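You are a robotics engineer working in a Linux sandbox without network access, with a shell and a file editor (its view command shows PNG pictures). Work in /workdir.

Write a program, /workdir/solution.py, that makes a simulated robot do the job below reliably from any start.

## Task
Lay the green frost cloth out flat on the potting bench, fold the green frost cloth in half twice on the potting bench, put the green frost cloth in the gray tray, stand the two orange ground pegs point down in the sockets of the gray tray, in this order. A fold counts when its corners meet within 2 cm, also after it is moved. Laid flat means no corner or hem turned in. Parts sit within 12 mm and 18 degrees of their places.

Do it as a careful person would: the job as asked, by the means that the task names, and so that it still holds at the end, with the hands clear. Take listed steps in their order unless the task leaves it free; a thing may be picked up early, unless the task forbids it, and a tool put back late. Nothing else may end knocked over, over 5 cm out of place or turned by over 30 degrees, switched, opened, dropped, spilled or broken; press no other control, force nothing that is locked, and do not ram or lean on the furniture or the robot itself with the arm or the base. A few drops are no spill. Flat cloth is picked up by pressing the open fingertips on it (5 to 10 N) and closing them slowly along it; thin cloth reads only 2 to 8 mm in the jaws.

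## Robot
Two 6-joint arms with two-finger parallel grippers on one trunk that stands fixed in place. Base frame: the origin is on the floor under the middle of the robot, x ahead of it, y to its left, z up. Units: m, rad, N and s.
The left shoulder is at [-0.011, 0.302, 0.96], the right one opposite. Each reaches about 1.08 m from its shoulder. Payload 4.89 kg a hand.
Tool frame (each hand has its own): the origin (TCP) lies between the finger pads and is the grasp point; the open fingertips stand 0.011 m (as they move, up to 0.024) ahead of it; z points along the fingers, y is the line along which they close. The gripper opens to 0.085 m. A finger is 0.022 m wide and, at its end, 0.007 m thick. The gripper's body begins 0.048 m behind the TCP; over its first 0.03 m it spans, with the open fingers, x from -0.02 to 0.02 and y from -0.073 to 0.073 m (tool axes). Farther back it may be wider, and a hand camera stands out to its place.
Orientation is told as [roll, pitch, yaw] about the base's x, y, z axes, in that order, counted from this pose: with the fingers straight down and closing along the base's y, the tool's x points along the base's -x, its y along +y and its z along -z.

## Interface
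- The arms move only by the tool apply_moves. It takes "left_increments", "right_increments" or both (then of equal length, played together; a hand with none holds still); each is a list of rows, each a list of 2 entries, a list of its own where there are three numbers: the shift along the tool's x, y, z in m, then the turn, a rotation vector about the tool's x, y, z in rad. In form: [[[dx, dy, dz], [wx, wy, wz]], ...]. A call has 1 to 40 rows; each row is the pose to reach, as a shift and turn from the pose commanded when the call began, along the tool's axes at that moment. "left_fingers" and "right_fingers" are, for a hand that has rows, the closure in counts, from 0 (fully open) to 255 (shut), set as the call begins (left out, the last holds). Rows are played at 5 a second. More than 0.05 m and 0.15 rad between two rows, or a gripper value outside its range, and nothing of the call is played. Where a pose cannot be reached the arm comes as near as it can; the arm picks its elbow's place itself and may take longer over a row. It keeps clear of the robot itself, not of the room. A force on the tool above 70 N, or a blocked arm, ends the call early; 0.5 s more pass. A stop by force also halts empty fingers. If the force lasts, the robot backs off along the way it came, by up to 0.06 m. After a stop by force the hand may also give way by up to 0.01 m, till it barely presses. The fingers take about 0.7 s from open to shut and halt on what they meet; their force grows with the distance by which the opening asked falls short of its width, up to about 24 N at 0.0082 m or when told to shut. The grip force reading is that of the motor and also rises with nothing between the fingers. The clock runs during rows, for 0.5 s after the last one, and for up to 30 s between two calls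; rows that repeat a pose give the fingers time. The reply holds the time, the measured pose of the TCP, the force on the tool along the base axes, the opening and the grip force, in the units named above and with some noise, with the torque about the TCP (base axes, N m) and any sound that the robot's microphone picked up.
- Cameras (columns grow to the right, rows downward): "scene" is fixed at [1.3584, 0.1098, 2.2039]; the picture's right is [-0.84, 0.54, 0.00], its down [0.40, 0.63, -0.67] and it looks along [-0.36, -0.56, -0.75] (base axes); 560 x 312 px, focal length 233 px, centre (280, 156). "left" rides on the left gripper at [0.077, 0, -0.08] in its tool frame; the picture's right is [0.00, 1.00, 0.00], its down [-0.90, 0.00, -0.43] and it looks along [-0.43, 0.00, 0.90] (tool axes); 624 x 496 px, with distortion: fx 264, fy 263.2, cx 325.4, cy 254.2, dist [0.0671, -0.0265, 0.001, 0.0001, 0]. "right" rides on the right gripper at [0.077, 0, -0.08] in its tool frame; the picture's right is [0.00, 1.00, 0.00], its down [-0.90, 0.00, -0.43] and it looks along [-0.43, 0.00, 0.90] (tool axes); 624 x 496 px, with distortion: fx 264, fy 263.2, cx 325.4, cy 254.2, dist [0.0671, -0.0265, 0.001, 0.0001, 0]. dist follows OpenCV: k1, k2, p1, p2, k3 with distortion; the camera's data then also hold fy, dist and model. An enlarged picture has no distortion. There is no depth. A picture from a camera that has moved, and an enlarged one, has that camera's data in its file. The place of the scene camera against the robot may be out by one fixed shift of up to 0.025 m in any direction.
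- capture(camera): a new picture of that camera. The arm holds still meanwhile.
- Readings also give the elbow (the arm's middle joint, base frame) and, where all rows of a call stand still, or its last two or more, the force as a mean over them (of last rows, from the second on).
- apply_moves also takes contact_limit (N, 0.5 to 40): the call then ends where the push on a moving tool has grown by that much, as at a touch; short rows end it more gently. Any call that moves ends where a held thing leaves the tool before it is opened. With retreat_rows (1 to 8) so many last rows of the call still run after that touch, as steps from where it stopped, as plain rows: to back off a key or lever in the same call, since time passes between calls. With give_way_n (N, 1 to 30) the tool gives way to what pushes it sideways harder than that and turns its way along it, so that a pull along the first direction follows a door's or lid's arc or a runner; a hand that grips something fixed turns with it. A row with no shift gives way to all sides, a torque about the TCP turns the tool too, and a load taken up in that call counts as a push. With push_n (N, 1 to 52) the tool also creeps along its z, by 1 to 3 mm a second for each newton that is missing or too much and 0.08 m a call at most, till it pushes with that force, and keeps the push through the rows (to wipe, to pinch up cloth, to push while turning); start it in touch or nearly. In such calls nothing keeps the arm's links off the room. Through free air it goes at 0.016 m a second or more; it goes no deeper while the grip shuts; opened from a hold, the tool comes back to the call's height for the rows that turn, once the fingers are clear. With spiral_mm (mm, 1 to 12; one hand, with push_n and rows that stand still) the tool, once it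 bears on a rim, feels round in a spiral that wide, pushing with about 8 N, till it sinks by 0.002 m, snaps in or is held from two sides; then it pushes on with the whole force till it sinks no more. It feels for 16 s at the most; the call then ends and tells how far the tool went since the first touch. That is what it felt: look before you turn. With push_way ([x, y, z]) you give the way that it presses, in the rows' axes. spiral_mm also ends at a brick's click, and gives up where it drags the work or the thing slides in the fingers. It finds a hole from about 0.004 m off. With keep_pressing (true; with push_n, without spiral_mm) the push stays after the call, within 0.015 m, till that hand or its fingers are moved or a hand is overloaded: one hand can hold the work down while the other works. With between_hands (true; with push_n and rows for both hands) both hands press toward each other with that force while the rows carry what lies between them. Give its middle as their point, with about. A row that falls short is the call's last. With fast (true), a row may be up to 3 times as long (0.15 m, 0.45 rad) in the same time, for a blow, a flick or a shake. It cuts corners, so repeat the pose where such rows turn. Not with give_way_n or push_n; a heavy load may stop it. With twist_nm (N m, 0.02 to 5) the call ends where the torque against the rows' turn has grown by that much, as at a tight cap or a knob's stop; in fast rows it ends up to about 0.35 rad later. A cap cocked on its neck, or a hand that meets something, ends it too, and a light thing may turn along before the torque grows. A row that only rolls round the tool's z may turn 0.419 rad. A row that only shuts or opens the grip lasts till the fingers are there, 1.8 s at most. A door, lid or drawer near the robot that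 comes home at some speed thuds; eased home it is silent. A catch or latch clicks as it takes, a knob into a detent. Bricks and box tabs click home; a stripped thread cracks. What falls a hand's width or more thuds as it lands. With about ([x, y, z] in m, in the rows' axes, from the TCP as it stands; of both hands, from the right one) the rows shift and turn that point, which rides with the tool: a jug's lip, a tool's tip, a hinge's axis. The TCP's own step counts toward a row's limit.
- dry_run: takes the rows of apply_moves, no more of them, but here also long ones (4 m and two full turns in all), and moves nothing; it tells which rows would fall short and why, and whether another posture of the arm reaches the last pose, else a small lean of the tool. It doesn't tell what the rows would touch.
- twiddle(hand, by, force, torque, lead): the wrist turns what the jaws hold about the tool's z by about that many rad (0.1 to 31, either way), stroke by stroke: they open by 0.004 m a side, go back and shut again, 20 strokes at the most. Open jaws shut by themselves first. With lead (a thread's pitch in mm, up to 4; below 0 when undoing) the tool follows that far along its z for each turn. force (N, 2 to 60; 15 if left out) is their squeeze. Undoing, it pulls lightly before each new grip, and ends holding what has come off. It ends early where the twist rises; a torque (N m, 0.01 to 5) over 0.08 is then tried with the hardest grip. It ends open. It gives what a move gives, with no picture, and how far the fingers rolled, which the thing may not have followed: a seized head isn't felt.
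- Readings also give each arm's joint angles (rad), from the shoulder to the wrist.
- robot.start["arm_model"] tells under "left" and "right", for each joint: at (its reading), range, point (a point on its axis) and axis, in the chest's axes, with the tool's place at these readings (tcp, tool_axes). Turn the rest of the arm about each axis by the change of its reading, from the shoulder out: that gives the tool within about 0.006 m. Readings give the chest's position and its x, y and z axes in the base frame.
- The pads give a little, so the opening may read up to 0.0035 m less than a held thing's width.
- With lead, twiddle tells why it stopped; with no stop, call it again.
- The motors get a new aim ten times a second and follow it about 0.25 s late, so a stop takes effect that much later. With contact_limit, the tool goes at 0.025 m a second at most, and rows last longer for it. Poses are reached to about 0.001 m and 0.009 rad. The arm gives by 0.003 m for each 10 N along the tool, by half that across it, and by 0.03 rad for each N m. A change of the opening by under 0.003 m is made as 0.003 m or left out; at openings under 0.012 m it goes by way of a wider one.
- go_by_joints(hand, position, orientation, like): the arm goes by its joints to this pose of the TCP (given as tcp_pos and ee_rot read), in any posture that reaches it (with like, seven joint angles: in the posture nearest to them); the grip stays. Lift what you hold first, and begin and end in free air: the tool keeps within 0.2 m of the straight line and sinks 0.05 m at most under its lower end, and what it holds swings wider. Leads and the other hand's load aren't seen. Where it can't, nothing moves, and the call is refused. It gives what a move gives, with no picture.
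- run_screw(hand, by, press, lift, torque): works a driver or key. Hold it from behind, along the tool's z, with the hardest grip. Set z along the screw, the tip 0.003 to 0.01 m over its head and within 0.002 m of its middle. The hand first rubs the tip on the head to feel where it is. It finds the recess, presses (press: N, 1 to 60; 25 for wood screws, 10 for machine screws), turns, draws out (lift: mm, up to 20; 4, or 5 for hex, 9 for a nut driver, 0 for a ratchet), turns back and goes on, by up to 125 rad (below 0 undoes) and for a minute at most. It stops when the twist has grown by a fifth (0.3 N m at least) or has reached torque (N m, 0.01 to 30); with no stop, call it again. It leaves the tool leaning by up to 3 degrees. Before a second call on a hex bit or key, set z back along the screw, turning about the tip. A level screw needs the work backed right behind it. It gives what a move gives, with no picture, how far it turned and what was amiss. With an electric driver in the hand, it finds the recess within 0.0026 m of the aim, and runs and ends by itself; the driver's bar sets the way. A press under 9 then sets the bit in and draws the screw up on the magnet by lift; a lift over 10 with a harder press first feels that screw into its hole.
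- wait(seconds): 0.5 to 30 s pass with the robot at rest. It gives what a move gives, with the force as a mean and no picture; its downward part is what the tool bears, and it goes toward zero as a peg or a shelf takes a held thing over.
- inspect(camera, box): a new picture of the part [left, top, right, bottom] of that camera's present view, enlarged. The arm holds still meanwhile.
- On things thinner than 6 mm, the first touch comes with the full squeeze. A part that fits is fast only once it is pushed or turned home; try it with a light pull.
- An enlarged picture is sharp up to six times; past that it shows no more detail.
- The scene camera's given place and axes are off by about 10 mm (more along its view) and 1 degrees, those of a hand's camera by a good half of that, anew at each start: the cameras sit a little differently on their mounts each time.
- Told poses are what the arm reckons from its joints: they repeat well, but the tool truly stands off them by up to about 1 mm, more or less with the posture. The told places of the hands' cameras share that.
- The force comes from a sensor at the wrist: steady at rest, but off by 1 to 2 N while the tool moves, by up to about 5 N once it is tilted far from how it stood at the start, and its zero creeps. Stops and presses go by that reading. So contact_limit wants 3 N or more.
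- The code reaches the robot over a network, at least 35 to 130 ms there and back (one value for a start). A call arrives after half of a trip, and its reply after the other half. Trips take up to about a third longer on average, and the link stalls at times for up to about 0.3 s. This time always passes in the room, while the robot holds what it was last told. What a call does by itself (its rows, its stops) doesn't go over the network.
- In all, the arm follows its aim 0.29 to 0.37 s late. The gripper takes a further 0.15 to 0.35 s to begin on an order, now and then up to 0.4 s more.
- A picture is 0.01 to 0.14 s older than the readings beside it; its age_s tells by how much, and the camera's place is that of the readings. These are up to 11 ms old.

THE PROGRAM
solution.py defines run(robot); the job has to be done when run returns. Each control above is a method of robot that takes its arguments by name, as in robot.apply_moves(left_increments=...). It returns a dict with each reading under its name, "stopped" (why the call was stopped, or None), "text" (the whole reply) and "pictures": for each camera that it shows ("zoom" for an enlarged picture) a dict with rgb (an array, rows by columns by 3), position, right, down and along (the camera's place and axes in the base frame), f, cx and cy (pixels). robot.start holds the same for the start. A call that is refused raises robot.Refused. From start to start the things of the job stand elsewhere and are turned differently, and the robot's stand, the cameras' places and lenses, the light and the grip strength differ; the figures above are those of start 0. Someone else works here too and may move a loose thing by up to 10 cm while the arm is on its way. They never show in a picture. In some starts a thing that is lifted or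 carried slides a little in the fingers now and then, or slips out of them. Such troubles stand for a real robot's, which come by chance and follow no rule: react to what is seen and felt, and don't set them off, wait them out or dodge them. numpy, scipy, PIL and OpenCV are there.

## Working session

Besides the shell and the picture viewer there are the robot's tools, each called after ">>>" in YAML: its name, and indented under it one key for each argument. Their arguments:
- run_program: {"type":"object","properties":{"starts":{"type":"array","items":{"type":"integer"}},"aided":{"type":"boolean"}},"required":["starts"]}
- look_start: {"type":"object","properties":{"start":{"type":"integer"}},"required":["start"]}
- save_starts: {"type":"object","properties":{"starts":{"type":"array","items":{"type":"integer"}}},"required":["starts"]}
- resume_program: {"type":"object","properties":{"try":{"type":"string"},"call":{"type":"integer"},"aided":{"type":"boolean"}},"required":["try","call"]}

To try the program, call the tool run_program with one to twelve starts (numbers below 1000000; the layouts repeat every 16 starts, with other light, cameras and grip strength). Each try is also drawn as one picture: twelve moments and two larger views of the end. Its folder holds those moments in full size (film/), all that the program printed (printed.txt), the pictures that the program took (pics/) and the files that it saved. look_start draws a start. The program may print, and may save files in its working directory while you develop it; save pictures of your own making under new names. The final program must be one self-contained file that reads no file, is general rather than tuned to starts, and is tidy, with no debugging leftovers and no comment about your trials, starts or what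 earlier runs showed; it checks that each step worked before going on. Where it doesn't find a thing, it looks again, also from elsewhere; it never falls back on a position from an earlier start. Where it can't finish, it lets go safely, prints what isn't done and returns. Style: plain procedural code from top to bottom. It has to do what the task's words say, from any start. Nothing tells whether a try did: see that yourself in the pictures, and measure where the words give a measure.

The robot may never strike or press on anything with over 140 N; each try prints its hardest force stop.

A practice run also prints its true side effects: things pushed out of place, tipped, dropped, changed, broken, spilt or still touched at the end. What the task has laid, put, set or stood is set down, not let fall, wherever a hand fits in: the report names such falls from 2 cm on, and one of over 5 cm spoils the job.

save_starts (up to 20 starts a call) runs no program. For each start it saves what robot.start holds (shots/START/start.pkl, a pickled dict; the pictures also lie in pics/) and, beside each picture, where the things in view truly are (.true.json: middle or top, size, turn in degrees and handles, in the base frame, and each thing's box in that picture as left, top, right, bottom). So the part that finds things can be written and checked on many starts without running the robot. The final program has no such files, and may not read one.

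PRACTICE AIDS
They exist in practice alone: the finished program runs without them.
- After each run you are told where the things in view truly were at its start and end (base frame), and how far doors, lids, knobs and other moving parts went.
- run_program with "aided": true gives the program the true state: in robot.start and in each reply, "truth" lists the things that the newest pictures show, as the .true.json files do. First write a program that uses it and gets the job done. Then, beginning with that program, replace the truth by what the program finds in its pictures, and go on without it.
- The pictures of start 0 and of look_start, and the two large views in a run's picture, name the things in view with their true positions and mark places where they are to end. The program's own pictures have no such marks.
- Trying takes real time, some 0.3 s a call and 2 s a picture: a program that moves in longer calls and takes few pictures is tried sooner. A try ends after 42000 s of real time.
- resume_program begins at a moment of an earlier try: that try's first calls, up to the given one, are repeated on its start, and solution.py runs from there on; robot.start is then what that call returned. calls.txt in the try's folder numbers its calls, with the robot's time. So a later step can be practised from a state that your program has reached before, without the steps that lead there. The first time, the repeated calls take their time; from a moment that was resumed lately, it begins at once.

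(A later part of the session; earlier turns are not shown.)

>>> run_program:
  starts: [73,84,88,89,113,114,115,121,122,123,126,127]
  aided: true

```text
start 73: the program ran to its end; ended at 81 s after 43 calls; force stops 0; side effects: none; picture: runs/110_start73/film.png
truly, at the start (base frame, m): green frost cloth middle [0.403, -0.529, 0.823], its own corners [[0.45, -0.435, 0.801], [0.331, -0.432, 0.813], [0.396, -0.646, 0.805], [0.426, -0.566, 0.842]], 21% lying open; potting bench top [1.11, -0.389, 0.8], turned -135.0 degrees; gray tray top [0.823, -0.328, 0.817], turned -135.0 degrees; orange ground peg middle [0.711, -0.119, 0.82], turned 135.0 degrees; orange ground peg middle [0.615, -0.216, 0.82], turned -45.0 degrees
truly, at the end (base frame, m): green frost cloth middle [0.403, -0.529, 0.823], its own corners [[0.45, -0.435, 0.801], [0.331, -0.432, 0.813], [0.396, -0.646, 0.805], [0.426, -0.566, 0.842]], 21% lying open; potting bench top [1.11, -0.389, 0.8], turned -135.0 degrees; gray tray top [0.822, -0.328, 0.817], turned -135.0 degrees; orange ground peg middle [0.752, -0.173, 0.865], turned 46.0 degrees; orange ground peg middle [0.668, -0.259, 0.865], turned 45.0 degrees; small spray bottle trigger middle [0.295, -0.95, 0.98], turned to -0.0 degrees (shut 0.0, open 20.0); frost kit board middle [0.786, -0.291, 0.806], turned -135.0 degrees; gray tray middle [0.813, -0.318, 0.838], turned -135.0 degrees; small spray bottle middle [0.308, -0.923, 0.912], turned 65.0 degrees; potting scoop middle [1.019, -0.108, 0.821], turned -138.0 degrees; ball of twine middle [1.058, -0.23, 0.835], turned -112.0 degrees
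truly, parts that move: small spray bottle trigger turns from 0 (shut) to 20 (open) degrees: -0 at the start, -0 to -0 on the way, -0 at the end

start 84: the program ran to its end; ended at 68 s after 41 calls; force stops 0; side effects: none; picture: runs/110_start84/film.png
truly, at the start (base frame, m): green frost cloth middle [0.629, -0.268, 0.825], its own corners [[0.604, -0.145, 0.801], [0.53, -0.251, 0.806], [0.702, -0.376, 0.801], [0.691, -0.293, 0.84]], 23% lying open; potting bench top [0.96, 0.36, 0.8], turned -90.0 degrees; gray tray top [0.714, 0.2, 0.817], turned -90.0 degrees; orange ground peg middle [0.487, 0.268, 0.82], turned 180.0 degrees; orange ground peg middle [0.487, 0.132, 0.82], turned 0.0 degrees; gray tray middle [0.701, 0.2, 0.838], turned -90.0 degrees; frost kit board middle [0.662, 0.2, 0.806], turned -90.0 degrees; ball of twine middle [0.835, 0.43, 0.835], turned -90.0 degrees; mycorrhizae pouch middle [0.959, 0.278, 0.854], turned -121.0 degrees; potting scoop middle [0.702, 0.529, 0.821], turned -78.0 degrees; pouch top middle [1.019, 0.242, 0.927]
truly, at the end (base frame, m): green frost cloth middle [0.629, -0.268, 0.825], its own corners [[0.604, -0.145, 0.801], [0.53, -0.251, 0.806], [0.702, -0.376, 0.801], [0.691, -0.293, 0.84]], 23% lying open; gray tray top [0.715, 0.201, 0.817], turned -90.0 degrees; orange ground peg middle [0.557, 0.26, 0.865], turned 113.0 degrees; orange ground peg middle [0.557, 0.142, 0.865], turned 90.0 degrees; frost kit board middle [0.662, 0.2, 0.806], turned -90.0 degrees; gray tray middle [0.702, 0.201, 0.838], turned -90.0 degrees; small spray bottle trigger middle [0.78, -0.614, 0.98], turned to -0.0 degrees (shut 0.0, open 20.0); small spray bottle middle [0.77, -0.585, 0.912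], turned 110.0 degrees
truly, parts that move: small spray bottle trigger turns from 0 (shut) to 20 (open) degrees: -0 at the start, -0 to -0 on the way, -0 at the end

start 88: the program ran to its end; ended at 74 s after 41 calls; force stops 0; side effects: none; picture: runs/110_start88/film.png
truly, at the start (base frame, m): green frost cloth middle [0.63, -0.073, 0.824], its own corners [[0.604, 0.037, 0.801], [0.529, -0.065, 0.811], [0.716, -0.177, 0.801], [0.753, -0.036, 0.801]], 22% lying open; potting bench top [0.96, 0.46, 0.8], turned -90.0 degrees; gray tray top [0.714, 0.3, 0.817], turned -90.0 degrees; orange ground peg middle [0.487, 0.368, 0.82], turned 180.0 degrees; orange ground peg middle [0.487, 0.232, 0.82], turned 0.0 degrees; gray tray middle [0.701, 0.3, 0.838], turned -90.0 degrees; ball of twine middle [0.821, 0.528, 0.835], turned -81.0 degrees; frost kit board middle [0.662, 0.3, 0.806], turned -90.0 degrees; potting scoop middle [0.702, 0.635, 0.821], turned -89.0 degrees; mycorrhizae pouch middle [0.959, 0.378, 0.854], turned -121.0 degrees; pouch top middle [1.019, 0.342, 0.927]; plant label middle [0.828, 0.635, 0.801], turned -90.0 degrees; measuring jug middle [0.975, 0.64, 0.872], turned 0.0 degrees; measuring spoon middle [1.01, 0.506, 0.804], turned -25.0 degrees; small spray bottle trigger middle [0.78, -0.514, 0.98], turned to -0.0 degrees (shut 0.0, open 20.0); small spray bottle middle [0.77, -0.485, 0.912], turned 110.0 degrees
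truly, at the end (base frame, m): green frost cloth middle [0.63, -0.073, 0.824], its own corners [[0.604, 0.037, 0.801], [0.529, -0.065, 0.811], [0.716, -0.177, 0.801], [0.753, -0.036, 0.801]], 22% lying open; gray tray top [0.715, 0.302, 0.817], turned -91.0 degrees; orange ground peg middle [0.557, 0.364, 0.865], turned 136.0 degrees; orange ground peg middle [0.558, 0.244, 0.865], turned 114.0 degrees; frost kit board middle [0.662, 0.3, 0.806], turned -90.0 degrees; gray tray middle [0.702, 0.302, 0.838], turned -91.0 degrees; small spray bottle trigger middle [0.78, -0.514, 0.98], turned to -0.0 degrees (shut 0.0, open 20.0); small spray bottle middle [0.77, -0.485, 0.912], turned 110.0 degrees; ball of twine middle [0.821, 0.528, 0.835], turned -81.0 degrees
truly, parts that move: small spray bottle trigger turns from 0 (shut) to 20 (open) degrees: -0 at the start, -0 to -0 on the way, -0 at the end

start 89: the program ran to its end; ended at 79 s after 43 calls; force stops 0; side effects: none; picture: runs/110_start89/film.png
truly, at the start (base frame, m): green frost cloth middle [0.403, -0.529, 0.823], its own corners [[0.45, -0.435, 0.801], [0.331, -0.432, 0.813], [0.396, -0.646, 0.805], [0.426, -0.566, 0.842]], 21% lying open; potting bench top [1.11, -0.389, 0.8], turned -135.0 degrees; gray tray top [0.823, -0.328, 0.817], turned -135.0 degrees; orange ground peg middle [0.711, -0.119, 0.82], turned 135.0 degrees; orange ground peg middle [0.615, -0.216, 0.82], turned -45.0 degrees
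truly, at the end (base frame, m): green frost cloth middle [0.403, -0.529, 0.823], its own corners [[0.45, -0.435, 0.801], [0.331, -0.432, 0.813], [0.396, -0.646, 0.805], [0.426, -0.566, 0.842]], 21% lying open; potting bench top [1.11, -0.389, 0.8], turned -135.0 degrees; gray tray top [0.826, -0.33, 0.817], turned -135.0 degrees; orange ground peg middle [0.755, -0.176, 0.865], turned 46.0 degrees; orange ground peg middle [0.672, -0.262, 0.865], turned 45.0 degrees; small spray bottle trigger middle [0.295, -0.95, 0.98], turned to -0.0 degrees (shut 0.0, open 20.0); frost kit board middle [0.786, -0.291, 0.806], turned -135.0 degrees; gray tray middle [0.816, -0.32, 0.838], turned -135.0 degrees; small spray bottle middle [0.308, -0.923, 0.912], turned 65.0 degrees; potting scoop middle [1.019, -0.108, 0.821], turned -138.0 degrees; ball of twine middle [1.058, -0.23, 0.835], turned -112.0 degrees
truly, parts that move: small spray bottle trigger turns from 0 (shut) to 20 (open) degrees: -0 at the start, -0 to -0 on the way, -0 at the end

start 113: the program ran to its end; ended at 89 s after 45 calls; force stops 0; side effects: none; picture: runs/110_start113/film.png
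truly, at the start (base frame, m): green frost cloth middle [0.34, -0.665, 0.82], its own corners [[0.395, -0.575, 0.801], [0.279, -0.554, 0.814], [0.28, -0.793, 0.806], [0.451, -0.769, 0.801]], 28% lying open; gray tray top [0.752, -0.399, 0.817], turned -135.0 degrees; orange ground peg middle [0.64, -0.19, 0.82], turned 135.0 degrees; orange ground peg middle [0.544, -0.286, 0.82], turned -45.0 degrees; gray tray middle [0.743, -0.389, 0.838], turned -135.0 degrees; frost kit board middle [0.716, -0.362, 0.806], turned -135.0 degrees
truly, at the end (base frame, m): green frost cloth middle [0.34, -0.665, 0.82], its own corners [[0.395, -0.575, 0.801], [0.279, -0.554, 0.814], [0.28, -0.793, 0.806], [0.451, -0.769, 0.801]], 28% lying open; potting bench top [1.04, -0.459, 0.8], turned -135.0 degrees; gray tray top [0.752, -0.398, 0.817], turned -135.0 degrees; orange ground peg middle [0.683, -0.244, 0.865], turned 45.0 degrees; orange ground peg middle [0.597, -0.328, 0.865], turned 45.0 degrees; small spray bottle trigger middle [0.224, -1.021, 0.98], turned to -0.0 degrees (shut 0.0, open 20.0); frost kit board middle [0.716, -0.362, 0.806], turned -135.0 degrees; gray tray middle [0.742, -0.389, 0.838], turned -135.0 degrees; small spray bottle middle [0.237, -0.993, 0.912], turned 65.0 degrees; potting scoop middle [0.938, -0.187, 0.821], turned -143.0 degrees; ball of twine middle [0.981, -0.308, 0.835], turned -136.0 degrees
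truly, parts that move: small spray bottle trigger turns from 0 (shut) to 20 (open) degrees: -0 at the start, -0 to -0 on the way, -0 at the end

start 114: the program ran to its end; ended at 114 s after 66 calls; force stops 0; side effects: none; picture: runs/110_start114/film.png
truly, at the start (base frame, m): green frost cloth middle [0.59, -0.19, 0.827], its own corners [[0.567, -0.079, 0.801], [0.491, -0.189, 0.806], [0.673, -0.289, 0.801], [0.718, -0.173, 0.801]], 21% lying open; potting bench top [1.01, 0.41, 0.8], turned -90.0 degrees; gray tray top [0.764, 0.25, 0.817], turned -90.0 degrees; orange ground peg middle [0.537, 0.318, 0.82], turned 180.0 degrees; orange ground peg middle [0.537, 0.182, 0.82], turned 0.0 degrees; frost kit board middle [0.712, 0.25, 0.806], turned -90.0 degrees; gray tray middle [0.751, 0.25, 0.838], turned -90.0 degrees
truly, at the end (base frame, m): green frost cloth middle [0.59, -0.19, 0.827], its own corners [[0.567, -0.079, 0.801], [0.491, -0.189, 0.806], [0.673, -0.289, 0.801], [0.718, -0.173, 0.801]], 21% lying open; gray tray top [0.763, 0.25, 0.817], turned -90.0 degrees; orange ground peg middle [0.605, 0.31, 0.865], turned 107.0 degrees; orange ground peg middle [0.605, 0.19, 0.865], turned 90.0 degrees; frost kit board middle [0.712, 0.25, 0.806], turned -90.0 degrees; gray tray middle [0.75, 0.25, 0.838], turned -90.0 degrees; small spray bottle trigger middle [0.83, -0.564, 0.98], turned to -0.0 degrees (shut 0.0, open 20.0); small spray bottle middle [0.82, -0.535, 0.912], turned 110.0 degrees
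truly, parts that move: small spray bottle trigger turns from 0 (shut) to 20 (open) degrees: -0 at the start, -0 to -0 on the way, -0 at the end

start 115: the program ran to its end; ended at 143 s after 76 calls; force stops 0; side effects: none; picture: runs/110_start115/film.png
truly, at the start (base frame, m): green frost cloth middle [0.739, -0.207, 0.825], its own corners [[0.725, -0.098, 0.801], [0.624, -0.178, 0.813], [0.799, -0.301, 0.801], [0.792, -0.153, 0.851]], 21% lying open; potting bench top [1.06, 0.36, 0.8], turned -90.0 degrees; gray tray top [0.814, 0.2, 0.817], turned -90.0 degrees; orange ground peg middle [0.587, 0.268, 0.82], turned 180.0 degrees; orange ground peg middle [0.587, 0.132, 0.82], turned 0.0 degrees; frost kit board middle [0.762, 0.2, 0.806], turned -90.0 degrees; gray tray middle [0.801, 0.2, 0.838], turned -90.0 degrees
truly, at the end (base frame, m): green frost cloth middle [0.739, -0.207, 0.825], its own corners [[0.725, -0.098, 0.801], [0.624, -0.178, 0.813], [0.799, -0.301, 0.801], [0.792, -0.153, 0.851]], 21% lying open; gray tray top [0.813, 0.201, 0.817], turned -90.0 degrees; orange ground peg middle [0.654, 0.262, 0.865], turned 90.0 degrees; orange ground peg middle [0.654, 0.142, 0.865], turned 90.0 degrees; frost kit board middle [0.762, 0.2, 0.806], turned -90.0 degrees; gray tray middle [0.799, 0.201, 0.838], turned -90.0 degrees; small spray bottle trigger middle [0.88, -0.614, 0.98], turned to -0.0 degrees (shut 0.0, open 20.0); small spray bottle middle [0.87, -0.585, 0.912], turned 110.0 degrees; ball of twine middle [0.922, 0.435, 0.835], turned -99.0 degrees
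truly, parts that move: small spray bottle trigger turns from 0 (shut) to 20 (open) degrees: -0 at the start, -0 to -0 on the way, -0 at the end

start 121: the program ran to its end; ended at 127 s after 68 calls; force stops 0; side effects: none; picture: runs/110_start121/film.png
truly, at the start (base frame, m): green frost cloth middle [0.403, -0.529, 0.823], its own corners [[0.45, -0.435, 0.801], [0.331, -0.432, 0.813], [0.396, -0.646, 0.805], [0.426, -0.566, 0.842]], 21% lying open; potting bench top [1.11, -0.389, 0.8], turned -135.0 degrees; gray tray top [0.823, -0.328, 0.817], turned -135.0 degrees; orange ground peg middle [0.711, -0.119, 0.82], turned 135.0 degrees; orange ground peg middle [0.615, -0.216, 0.82], turned -45.0 degrees
truly, at the end (base frame, m): green frost cloth middle [0.403, -0.529, 0.823], its own corners [[0.45, -0.435, 0.801], [0.331, -0.432, 0.813], [0.396, -0.646, 0.805], [0.426, -0.566, 0.842]], 21% lying open; potting bench top [1.11, -0.389, 0.8], turned -135.0 degrees; gray tray top [0.826, -0.329, 0.817], turned -136.0 degrees; orange ground peg middle [0.76, -0.174, 0.865], turned 45.0 degrees; orange ground peg middle [0.673, -0.257, 0.865], turned 45.0 degrees; small spray bottle trigger middle [0.295, -0.95, 0.98], turned to -0.0 degrees (shut 0.0, open 20.0); frost kit board middle [0.786, -0.291, 0.806], turned -135.0 degrees; gray tray middle [0.817, -0.319, 0.838], turned -136.0 degrees; small spray bottle middle [0.308, -0.923, 0.912], turned 65.0 degrees; potting scoop middle [1.019, -0.108, 0.821], turned -138.0 degrees; ball of twine middle [1.058, -0.23, 0.835], turned -112.0 degrees
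truly, parts that move: small spray bottle trigger turns from 0 (shut) to 20 (open) degrees: -0 at the start, -0 to -0 on the way, -0 at the end

start 122: the program ran to its end; ended at 120 s after 66 calls; force stops 0; side effects: none; picture: runs/110_start122/film.png
truly, at the start (base frame, m): green frost cloth middle [0.573, -0.053, 0.821], its own corners [[0.549, 0.065, 0.801], [0.452, -0.025, 0.818], [0.618, -0.193, 0.809], [0.622, -0.045, 0.819]], 26% lying open; potting bench top [0.96, 0.51, 0.8], turned -90.0 degrees; gray tray top [0.714, 0.35, 0.817], turned -90.0 degrees; orange ground peg middle [0.487, 0.418, 0.82], turned 180.0 degrees; orange ground peg middle [0.487, 0.282, 0.82], turned 0.0 degrees; gray tray middle [0.701, 0.35, 0.838], turned -90.0 degrees; frost kit board middle [0.662, 0.35, 0.806], turned -90.0 degrees; small spray bottle trigger middle [0.78, -0.464, 0.98], turned to -0.0 degrees (shut 0.0, open 20.0); small spray bottle middle [0.77, -0.435, 0.912], turned 110.0 degrees
truly, at the end (base frame, m): green frost cloth middle [0.573, -0.053, 0.821], its own corners [[0.549, 0.065, 0.801], [0.452, -0.025, 0.818], [0.618, -0.193, 0.809], [0.622, -0.045, 0.819]], 26% lying open; gray tray top [0.714, 0.35, 0.817], turned -90.0 degrees; orange ground peg middle [0.556, 0.41, 0.865], turned 142.0 degrees; orange ground peg middle [0.556, 0.29, 0.865], turned 124.0 degrees; frost kit board middle [0.662, 0.35, 0.806], turned -90.0 degrees; gray tray middle [0.701, 0.35, 0.838], turned -90.0 degrees; small spray bottle trigger middle [0.78, -0.464, 0.98], turned to -0.0 degrees (shut 0.0, open 20.0); small spray bottle middle [0.77, -0.435, 0.912], turned 110.0 degrees
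truly, parts that move: small spray bottle trigger turns from 0 (shut) to 20 (open) degrees: -0 at the start, -0 to -0 on the way, -0 at the end

start 123: the program ran to its end; ended at 179 s after 83 calls; force stops 0; side effects: none; picture: runs/110_start123/film.png
truly, at the start (base frame, m): green frost cloth middle [0.374, -0.087, 0.828], its own corners [[0.309, 0.017, 0.801], [0.263, -0.108, 0.814], [0.476, -0.193, 0.801], [0.367, -0.023, 0.859]], 17% lying open; potting bench top [0.76, 0.46, 0.8], turned -90.0 degrees; gray tray top [0.514, 0.3, 0.817], turned -90.0 degrees; orange ground peg middle [0.287, 0.368, 0.82], turned 180.0 degrees; orange ground peg middle [0.287, 0.232, 0.82], turned 0.0 degrees; pouch top middle [0.819, 0.342, 0.927]; small spray bottle middle [0.57, -0.485, 0.912], turned 110.0 degrees; gray tray middle [0.501, 0.3, 0.838], turned -90.0 degrees; mycorrhizae pouch middle [0.759, 0.378, 0.854], turned -121.0 degrees; ball of twine middle [0.612, 0.514, 0.835], turned -90.0 degrees; frost kit board middle [0.462, 0.3, 0.806], turned -90.0 degrees; sack top middle [1.004, 0.205, 1.132]; potting scoop middle [0.5, 0.569, 0.821], turned -80.0 degrees
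truly, at the end (base frame, m): green frost cloth middle [0.374, -0.087, 0.828], its own corners [[0.309, 0.017, 0.801], [0.263, -0.108, 0.814], [0.476, -0.193, 0.801], [0.367, -0.023, 0.859]], 17% lying open; gray tray top [0.512, 0.3, 0.817], turned -90.0 degrees; orange ground peg middle [0.353, 0.24, 0.865], turned 147.0 degrees; orange ground peg middle [0.353, 0.36, 0.865], turned 176.0 degrees; small spray bottle trigger middle [0.58, -0.514, 0.98], turned to -0.0 degrees (shut 0.0, open 20.0); frost kit board middle [0.462, 0.3, 0.806], turned -90.0 degrees; gray tray middle [0.498, 0.3, 0.838], turned -90.0 degrees; small spray bottle middle [0.57, -0.485, 0.912], turned 110.0 degrees; potting scoop middle [0.5, 0.569, 0.821], turned -80.0 degrees; ball of twine middle [0.612, 0.514, 0.835], turned -90.0 degrees
truly, parts that move: small spray bottle trigger turns from 0 (shut) to 20 (open) degrees: -0 at the start, -0 to -0 on the way, -0 at the end

start 126: the program ran to its end; ended at 122 s after 66 calls; force stops 0; side effects: none; picture: runs/110_start126/film.png
truly, at the start (base frame, m): green frost cloth middle [0.789, -0.185, 0.828], its own corners [[0.78, -0.066, 0.801], [0.687, -0.142, 0.816], [0.849, -0.288, 0.807], [0.803, -0.12, 0.839]], 16% lying open; potting bench top [1.11, 0.41, 0.8], turned -90.0 degrees; gray tray top [0.864, 0.25, 0.817], turned -90.0 degrees; orange ground peg middle [0.637, 0.318, 0.82], turned 180.0 degrees; orange ground peg middle [0.637, 0.182, 0.82], turned 0.0 degrees; frost kit board middle [0.812, 0.25, 0.806], turned -90.0 degrees; gray tray middle [0.851, 0.25, 0.838], turned -90.0 degrees
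truly, at the end (base frame, m): green frost cloth middle [0.789, -0.185, 0.828], its own corners [[0.78, -0.066, 0.801], [0.687, -0.142, 0.816], [0.849, -0.288, 0.807], [0.803, -0.12, 0.839]], 16% lying open; gray tray top [0.865, 0.25, 0.817], turned -90.0 degrees; orange ground peg middle [0.707, 0.309, 0.865], turned 90.0 degrees; orange ground peg middle [0.708, 0.189, 0.865], turned 90.0 degrees; frost kit board middle [0.812, 0.25, 0.806], turned -90.0 degrees; gray tray middle [0.852, 0.25, 0.838], turned -90.0 degrees; small spray bottle trigger middle [0.93, -0.564, 0.98], turned to -0.0 degrees (shut 0.0, open 20.0); small spray bottle middle [0.92, -0.535, 0.912], turned 110.0 degrees; potting scoop middle [0.847, 0.55, 0.821], turned -94.0 degrees
truly, parts that move: small spray bottle trigger turns from 0 (shut) to 20 (open) degrees: -0 at the start, -0 to -0 on the way, -0 at the end

start 127: the program ran to its end; ended at 120 s after 66 calls; force stops 0; side effects: none; picture: runs/110_start127/film.png
truly, at the start (base frame, m): green frost cloth middle [0.499, -0.212, 0.826], its own corners [[0.478, -0.095, 0.801], [0.395, -0.194, 0.815], [0.569, -0.315, 0.801], [0.605, -0.175, 0.801]], 21% lying open; potting bench top [0.91, 0.41, 0.8], turned -90.0 degrees; gray tray top [0.664, 0.25, 0.817], turned -90.0 degrees; orange ground peg middle [0.437, 0.318, 0.82], turned 180.0 degrees; orange ground peg middle [0.437, 0.182, 0.82], turned 0.0 degrees; small spray bottle trigger middle [0.73, -0.564, 0.98], turned to -0.0 degrees (shut 0.0, open 20.0); small spray bottle middle [0.72, -0.535, 0.912], turned 110.0 degrees; gray tray middle [0.651, 0.25, 0.838], turned -90.0 degrees; frost kit board middle [0.612, 0.25, 0.806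], turned -90.0 degrees; potting scoop middle [0.652, 0.538, 0.821], turned -104.0 degrees; ball of twine middle [0.785, 0.48, 0.835], turned -90.0 degrees; mycorrhizae pouch middle [0.909, 0.328, 0.854], turned -121.0 degrees
truly, at the end (base frame, m): green frost cloth middle [0.499, -0.212, 0.826], its own corners [[0.478, -0.095, 0.801], [0.395, -0.194, 0.815], [0.569, -0.315, 0.801], [0.605, -0.175, 0.801]], 21% lying open; potting bench top [0.91, 0.41, 0.8], turned -90.0 degrees; gray tray top [0.663, 0.251, 0.817], turned -90.0 degrees; orange ground peg middle [0.505, 0.312, 0.865], turned 141.0 degrees; orange ground peg middle [0.505, 0.192, 0.865], turned 114.0 degrees; frost kit board middle [0.612, 0.25, 0.806], turned -90.0 degrees; gray tray middle [0.65, 0.251, 0.838], turned -90.0 degrees; small spray bottle trigger middle [0.73, -0.564, 0.98], turned to -0.0 degrees (shut 0.0, open 20.0); small spray bottle middle [0.72, -0.535, 0.912], turned 110.0 degrees; potting scoop middle [0.652, 0.538, 0.821], turned -104.0 degrees
truly, parts that move: small spray bottle trigger turns from 0 (shut) to 20 (open) degrees: -0 at the start, -0 to -0 on the way, -0 at the end
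```

```bash
cd /workdir; for d in runs/110_start*; do echo -n "${d#runs/110_} "; grep -E "peg grip|slant|seated" $d/log.txt | sed -E 's/.*peg grip (.).*level (\S+) (\S+)/| \1 \3/; s/.*slant \S+ (....).*/s\1/; s/.*seated.* (0\.0[0-9]+) *\].*/z\1/' | tr '\n' ' '; echo; done; python3 dev/clean.py solution.py; python3 -m pyflakes solution.py 2>&1 | head; sed -n 1,45p solution.py; grep -n -E "truth|note\(|D\.|open\(|print" solution.py; cp solution.py dev/solution_A.py
```

```text
start113 | r 0.0112 s0.53 z0.0162 | r 0.0108 s0.36 z0.0196 
start114 | l 0.0109 s0.46 z0.0183 | l 0.0109 s0.42 z0.0189 
start115 | l 0.0112 s0.46 z0.0182 | l 0.0 | l 0.0108 s0.51 z0.0172 
start121 | l 0.0108 s0.60 z0.0176 | r 0.0108 s0.54 z0.017 
start122 | l 0.0108 s0.54 z0.0167 | l 0.0108 s0.50 z0.0176 
start123 | l 0.0108 | l 0.0112 s0.52 z0.0171 | l 0.0108 s0.60 z0.0141 
start126 | l 0.0108 s0.59 z0.0162 | l 0.0108 s0.57 z0.0165 
start127 | l 0.0109 s0.47 z0.0181 | l 0.0112 s0.56 z0.0165 
start73 | l 0.0109 s0.50 z0.0171 | r 0.0109 s0.48 z0.0176 
start84 | l 0.0112 s0.40 z0.0195 | l 0.0108 s0.59 z0.0158 
start88 | l 0.0112 s0.44 z0.0198 | l 0.0109 s0.66 z0.0144 
start89 | l 0.0107 s0.49 z0.0174 | r 0.0107 s0.57 z0.0173 
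unused: []
1724 lines; longest 128
python3.13: No module named pyflakes
"""Lay the frost cloth flat, fold it in half twice, put it in the tray and stand the two pegs in the tray's sockets.

Places are told in the bench's frame, which the survey measures: its origin is on the bench under the tray's middle,
x points away from the robot, y to the left and z up. A hand's pose is (x, y, z, yaw, tilt, roll).
"""

from collections import defaultdict
from itertools import product
from types import SimpleNamespace

import cv2
import numpy as np
from scipy.ndimage import gaussian_filter1d, maximum_filter1d
from scipy.optimize import least_squares
from scipy.spatial.distance import cdist
from scipy.spatial.transform import Rotation

HANDS = ("left", "right")
DOWN = np.diag([-1.0, 1.0, -1.0])       # the tool's axes with the fingers straight down
TIP = 0.024                             # how far the shut fingertips stand ahead of the TCP
SWIFT = 0.1                             # the row length for empty hands
FINGERS_ROW = 318                       # where the fingers begin in a hand's picture

EDGE, FAR, SIDE = -0.264, 0.138, -0.195  # the near, far and left bounds of the free part of the bench
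RIGHTWARD = np.array([0.0, -1.0])
DRAG = np.array([0.914, -0.407])        # the way that hanging cloth is drawn onto the bench
BOTTLE = np.array([(0.048, -0.763, 0.05), (0.048, -0.763, 0.1), (0.048, -0.763, 0.15),
                   (0.042, -0.748, 0.21), (0.07, -0.82, 0.21)])
RIM = 0.063                             # the height of the tray's rim and of its sockets' mouths
SOCKET = (-0.157, 0.06)                 # the left socket, from the tray's middle

SHORT, LONG = 0.374, 0.453              # the cloth's hems
PLUMB = np.pi / 2                       # the slope of cloth that hangs straight down
SLANT = 0.9                             # how a hand leans to take corners by their faces
APART = {"left": 0.25, "right": 0.55}   # how the wrists lean outward when the hands are close together
PATIENCE = 5400                         # the time after which the cloth is not begun anew

S = SimpleNamespace(slant=0.0)          # the robot, its last readings and what has been measured


class Unfinished(Exception):
    """A step could not be done."""


# ---------------------------------------------------------------- geometry
1723:        print(f"Stopped, as {trouble}. Not done: {'; '.join(undone)}.")
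```

```bash
cd /workdir; sed -n 1,60p dev/dbg.py | cut -c1-200; grep -n "def peek" -A4 dev/dbg.py | cut -c1-200
```

```text
# ---- development hooks
import os, re, time, pickle
T0 = time.time(); D = SimpleNamespace(k=0, truth=None, f=[])
N = int((re.findall(r'start(\d+)', os.getcwd()) or ['7'])[-1])
np.set_printoptions(suppress=True, linewidth=200)
def note(*a):
    with open('log.txt', 'a') as f: print('%5.0f' % S.now['time'], *a, file=f)
_act = act
def act(name, **args):
    r = _act(name, **args)
    for x in r.get('truth') or []:
        if x['name'] == 'green frost cloth': D.truth = x
    if r.get('stopped') and 'as much as was asked' not in r['stopped']: note('  STOP', r['stopped'][:110])
    D.text = r.get('text', '')
    return r
_move = move
def move(*a, **k):
    ok = _move(*a, **k)
    if not ok and not S.now['stopped']: note('  SHORT', {h: (tool(h)[0].round(2), np.array(k[h][-1])) for h in HANDS if h in k}, [l for l in D.text.split('\n') if 'row' in l or 'reach' in l][:2])
    return ok
def ks():
    return np.array([to_bench(p) for p in D.truth['own_corners']])
def truth(tag=''):
    if D.truth: note(tag, 'open', D.truth['lies_open'], str((ks()*1000).round().astype(int).tolist()).replace(' ', ''))
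def keep(tag, rgb):
    D.k += 1; cv2.imwrite('%02d_%s.jpg' % (D.k, tag), rgb[..., ::-1], [cv2.IMWRITE_JPEG_QUALITY, 90])
def shown(tag, view, line=None, marks=()):
    im = view.rgb.copy(); c = lambda p: tuple(((np.array(p[:2])-view.corner)/view.cell).round().astype(int))
    if D.truth:
        for i, q in enumerate(ks()): cv2.circle(im, c(q), 7, (255, 255, 0), 2)
    for q in marks: cv2.drawMarker(im, c(q), (255, 0, 0), cv2.MARKER_CROSS, 16, 2)
    if tag.startswith('over'): im = im[40:-40, 20:-110]; truth(tag)
    keep(tag, im.transpose(1, 0, 2)[::-1, ::-1].copy())
def scene(tag, z=0.15, half=0.42):
    c = S.robot.start['pictures'].get('scene') or S.robot.capture(camera='scene')['pictures']['scene']
    d = S.origin + S.axes @ [-0.08, -0.42, z] - c['position']; Dz = d @ c['along']
    u = c['cx'] + c['f']*(d @ c['right'])/Dz; v = c['cy'] + c['f']*(d @ c['down'])/Dz; s = c['f']*half/Dz
    keep(tag, act('inspect', camera='scene', box=[int(max(0, u-1.1*s)), int(max(0, v-s)), int(min(560, u+1.1*s)), int(min(312, v+s))])['pictures']['zoom']['rgb']); truth(tag)
def boot(robot, fresh=False):
    """survey once per start number, cached for resumed runs"""
    f = '/workdir/dev/cal/%d.pkl' % N
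    if os.path.exists(f) and not fresh:
        c = pickle.load(open(f, 'rb')); S.robot = robot; S.now = robot.start if 'left_tcp_pos' in robot.start else robot.wait(seconds=0.5)
        S.lens, S.fix, S.mount = c['lens'], c['fix'], c['mount']; set_frame(c['origin'], c['yaw']); S.brink = c.get('brink') or -0.2845; S.tray = SimpleNamespace(middle=np.zeros(2), yaw=0.0)
    else:
        if 'left' not in robot.start.get('pictures', {}):
            robot.start['pictures'] = {h: robot.capture(camera=h)['pictures'][h] for h in HANDS + ('scene',)}
        wake(robot); survey(); cache()
def cache():
    note('frame', S.origin.round(4), np.degrees(heading(S.axes[:, 0])).round(2))
    os.makedirs('/workdir/dev/cal', exist_ok=True)
    pickle.dump(dict(brink=S.brink, lens=S.lens, fix=S.fix, mount=S.mount, origin=S.origin, yaw=heading(S.axes[:, 0])), open('/workdir/dev/cal/%d.pkl' % N, 'wb'))
def exp():
    n = int(open('/workdir/dev/exp.txt').read()); open('/workdir/dev/exp.txt', 'w').write(str(n+1)); return n
def tips(hand, i=None):
    act('inspect', camera=hand, box=[255, 265, 395, 376])
    K = ks() - tool(hand)[0]; near = np.argsort(np.linalg.norm(K, axis=1))[:2]
    note(hand, 'open', S.now[hand+'_opening'], {int(i): (K[i]*1000).round().astype(int).tolist() for i in near if np.linalg.norm(K[i]) < 0.08})
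93:def peek(hand):
94-    if D.truth: act('inspect', camera=hand, box=[205, 235, 445, 426])
```

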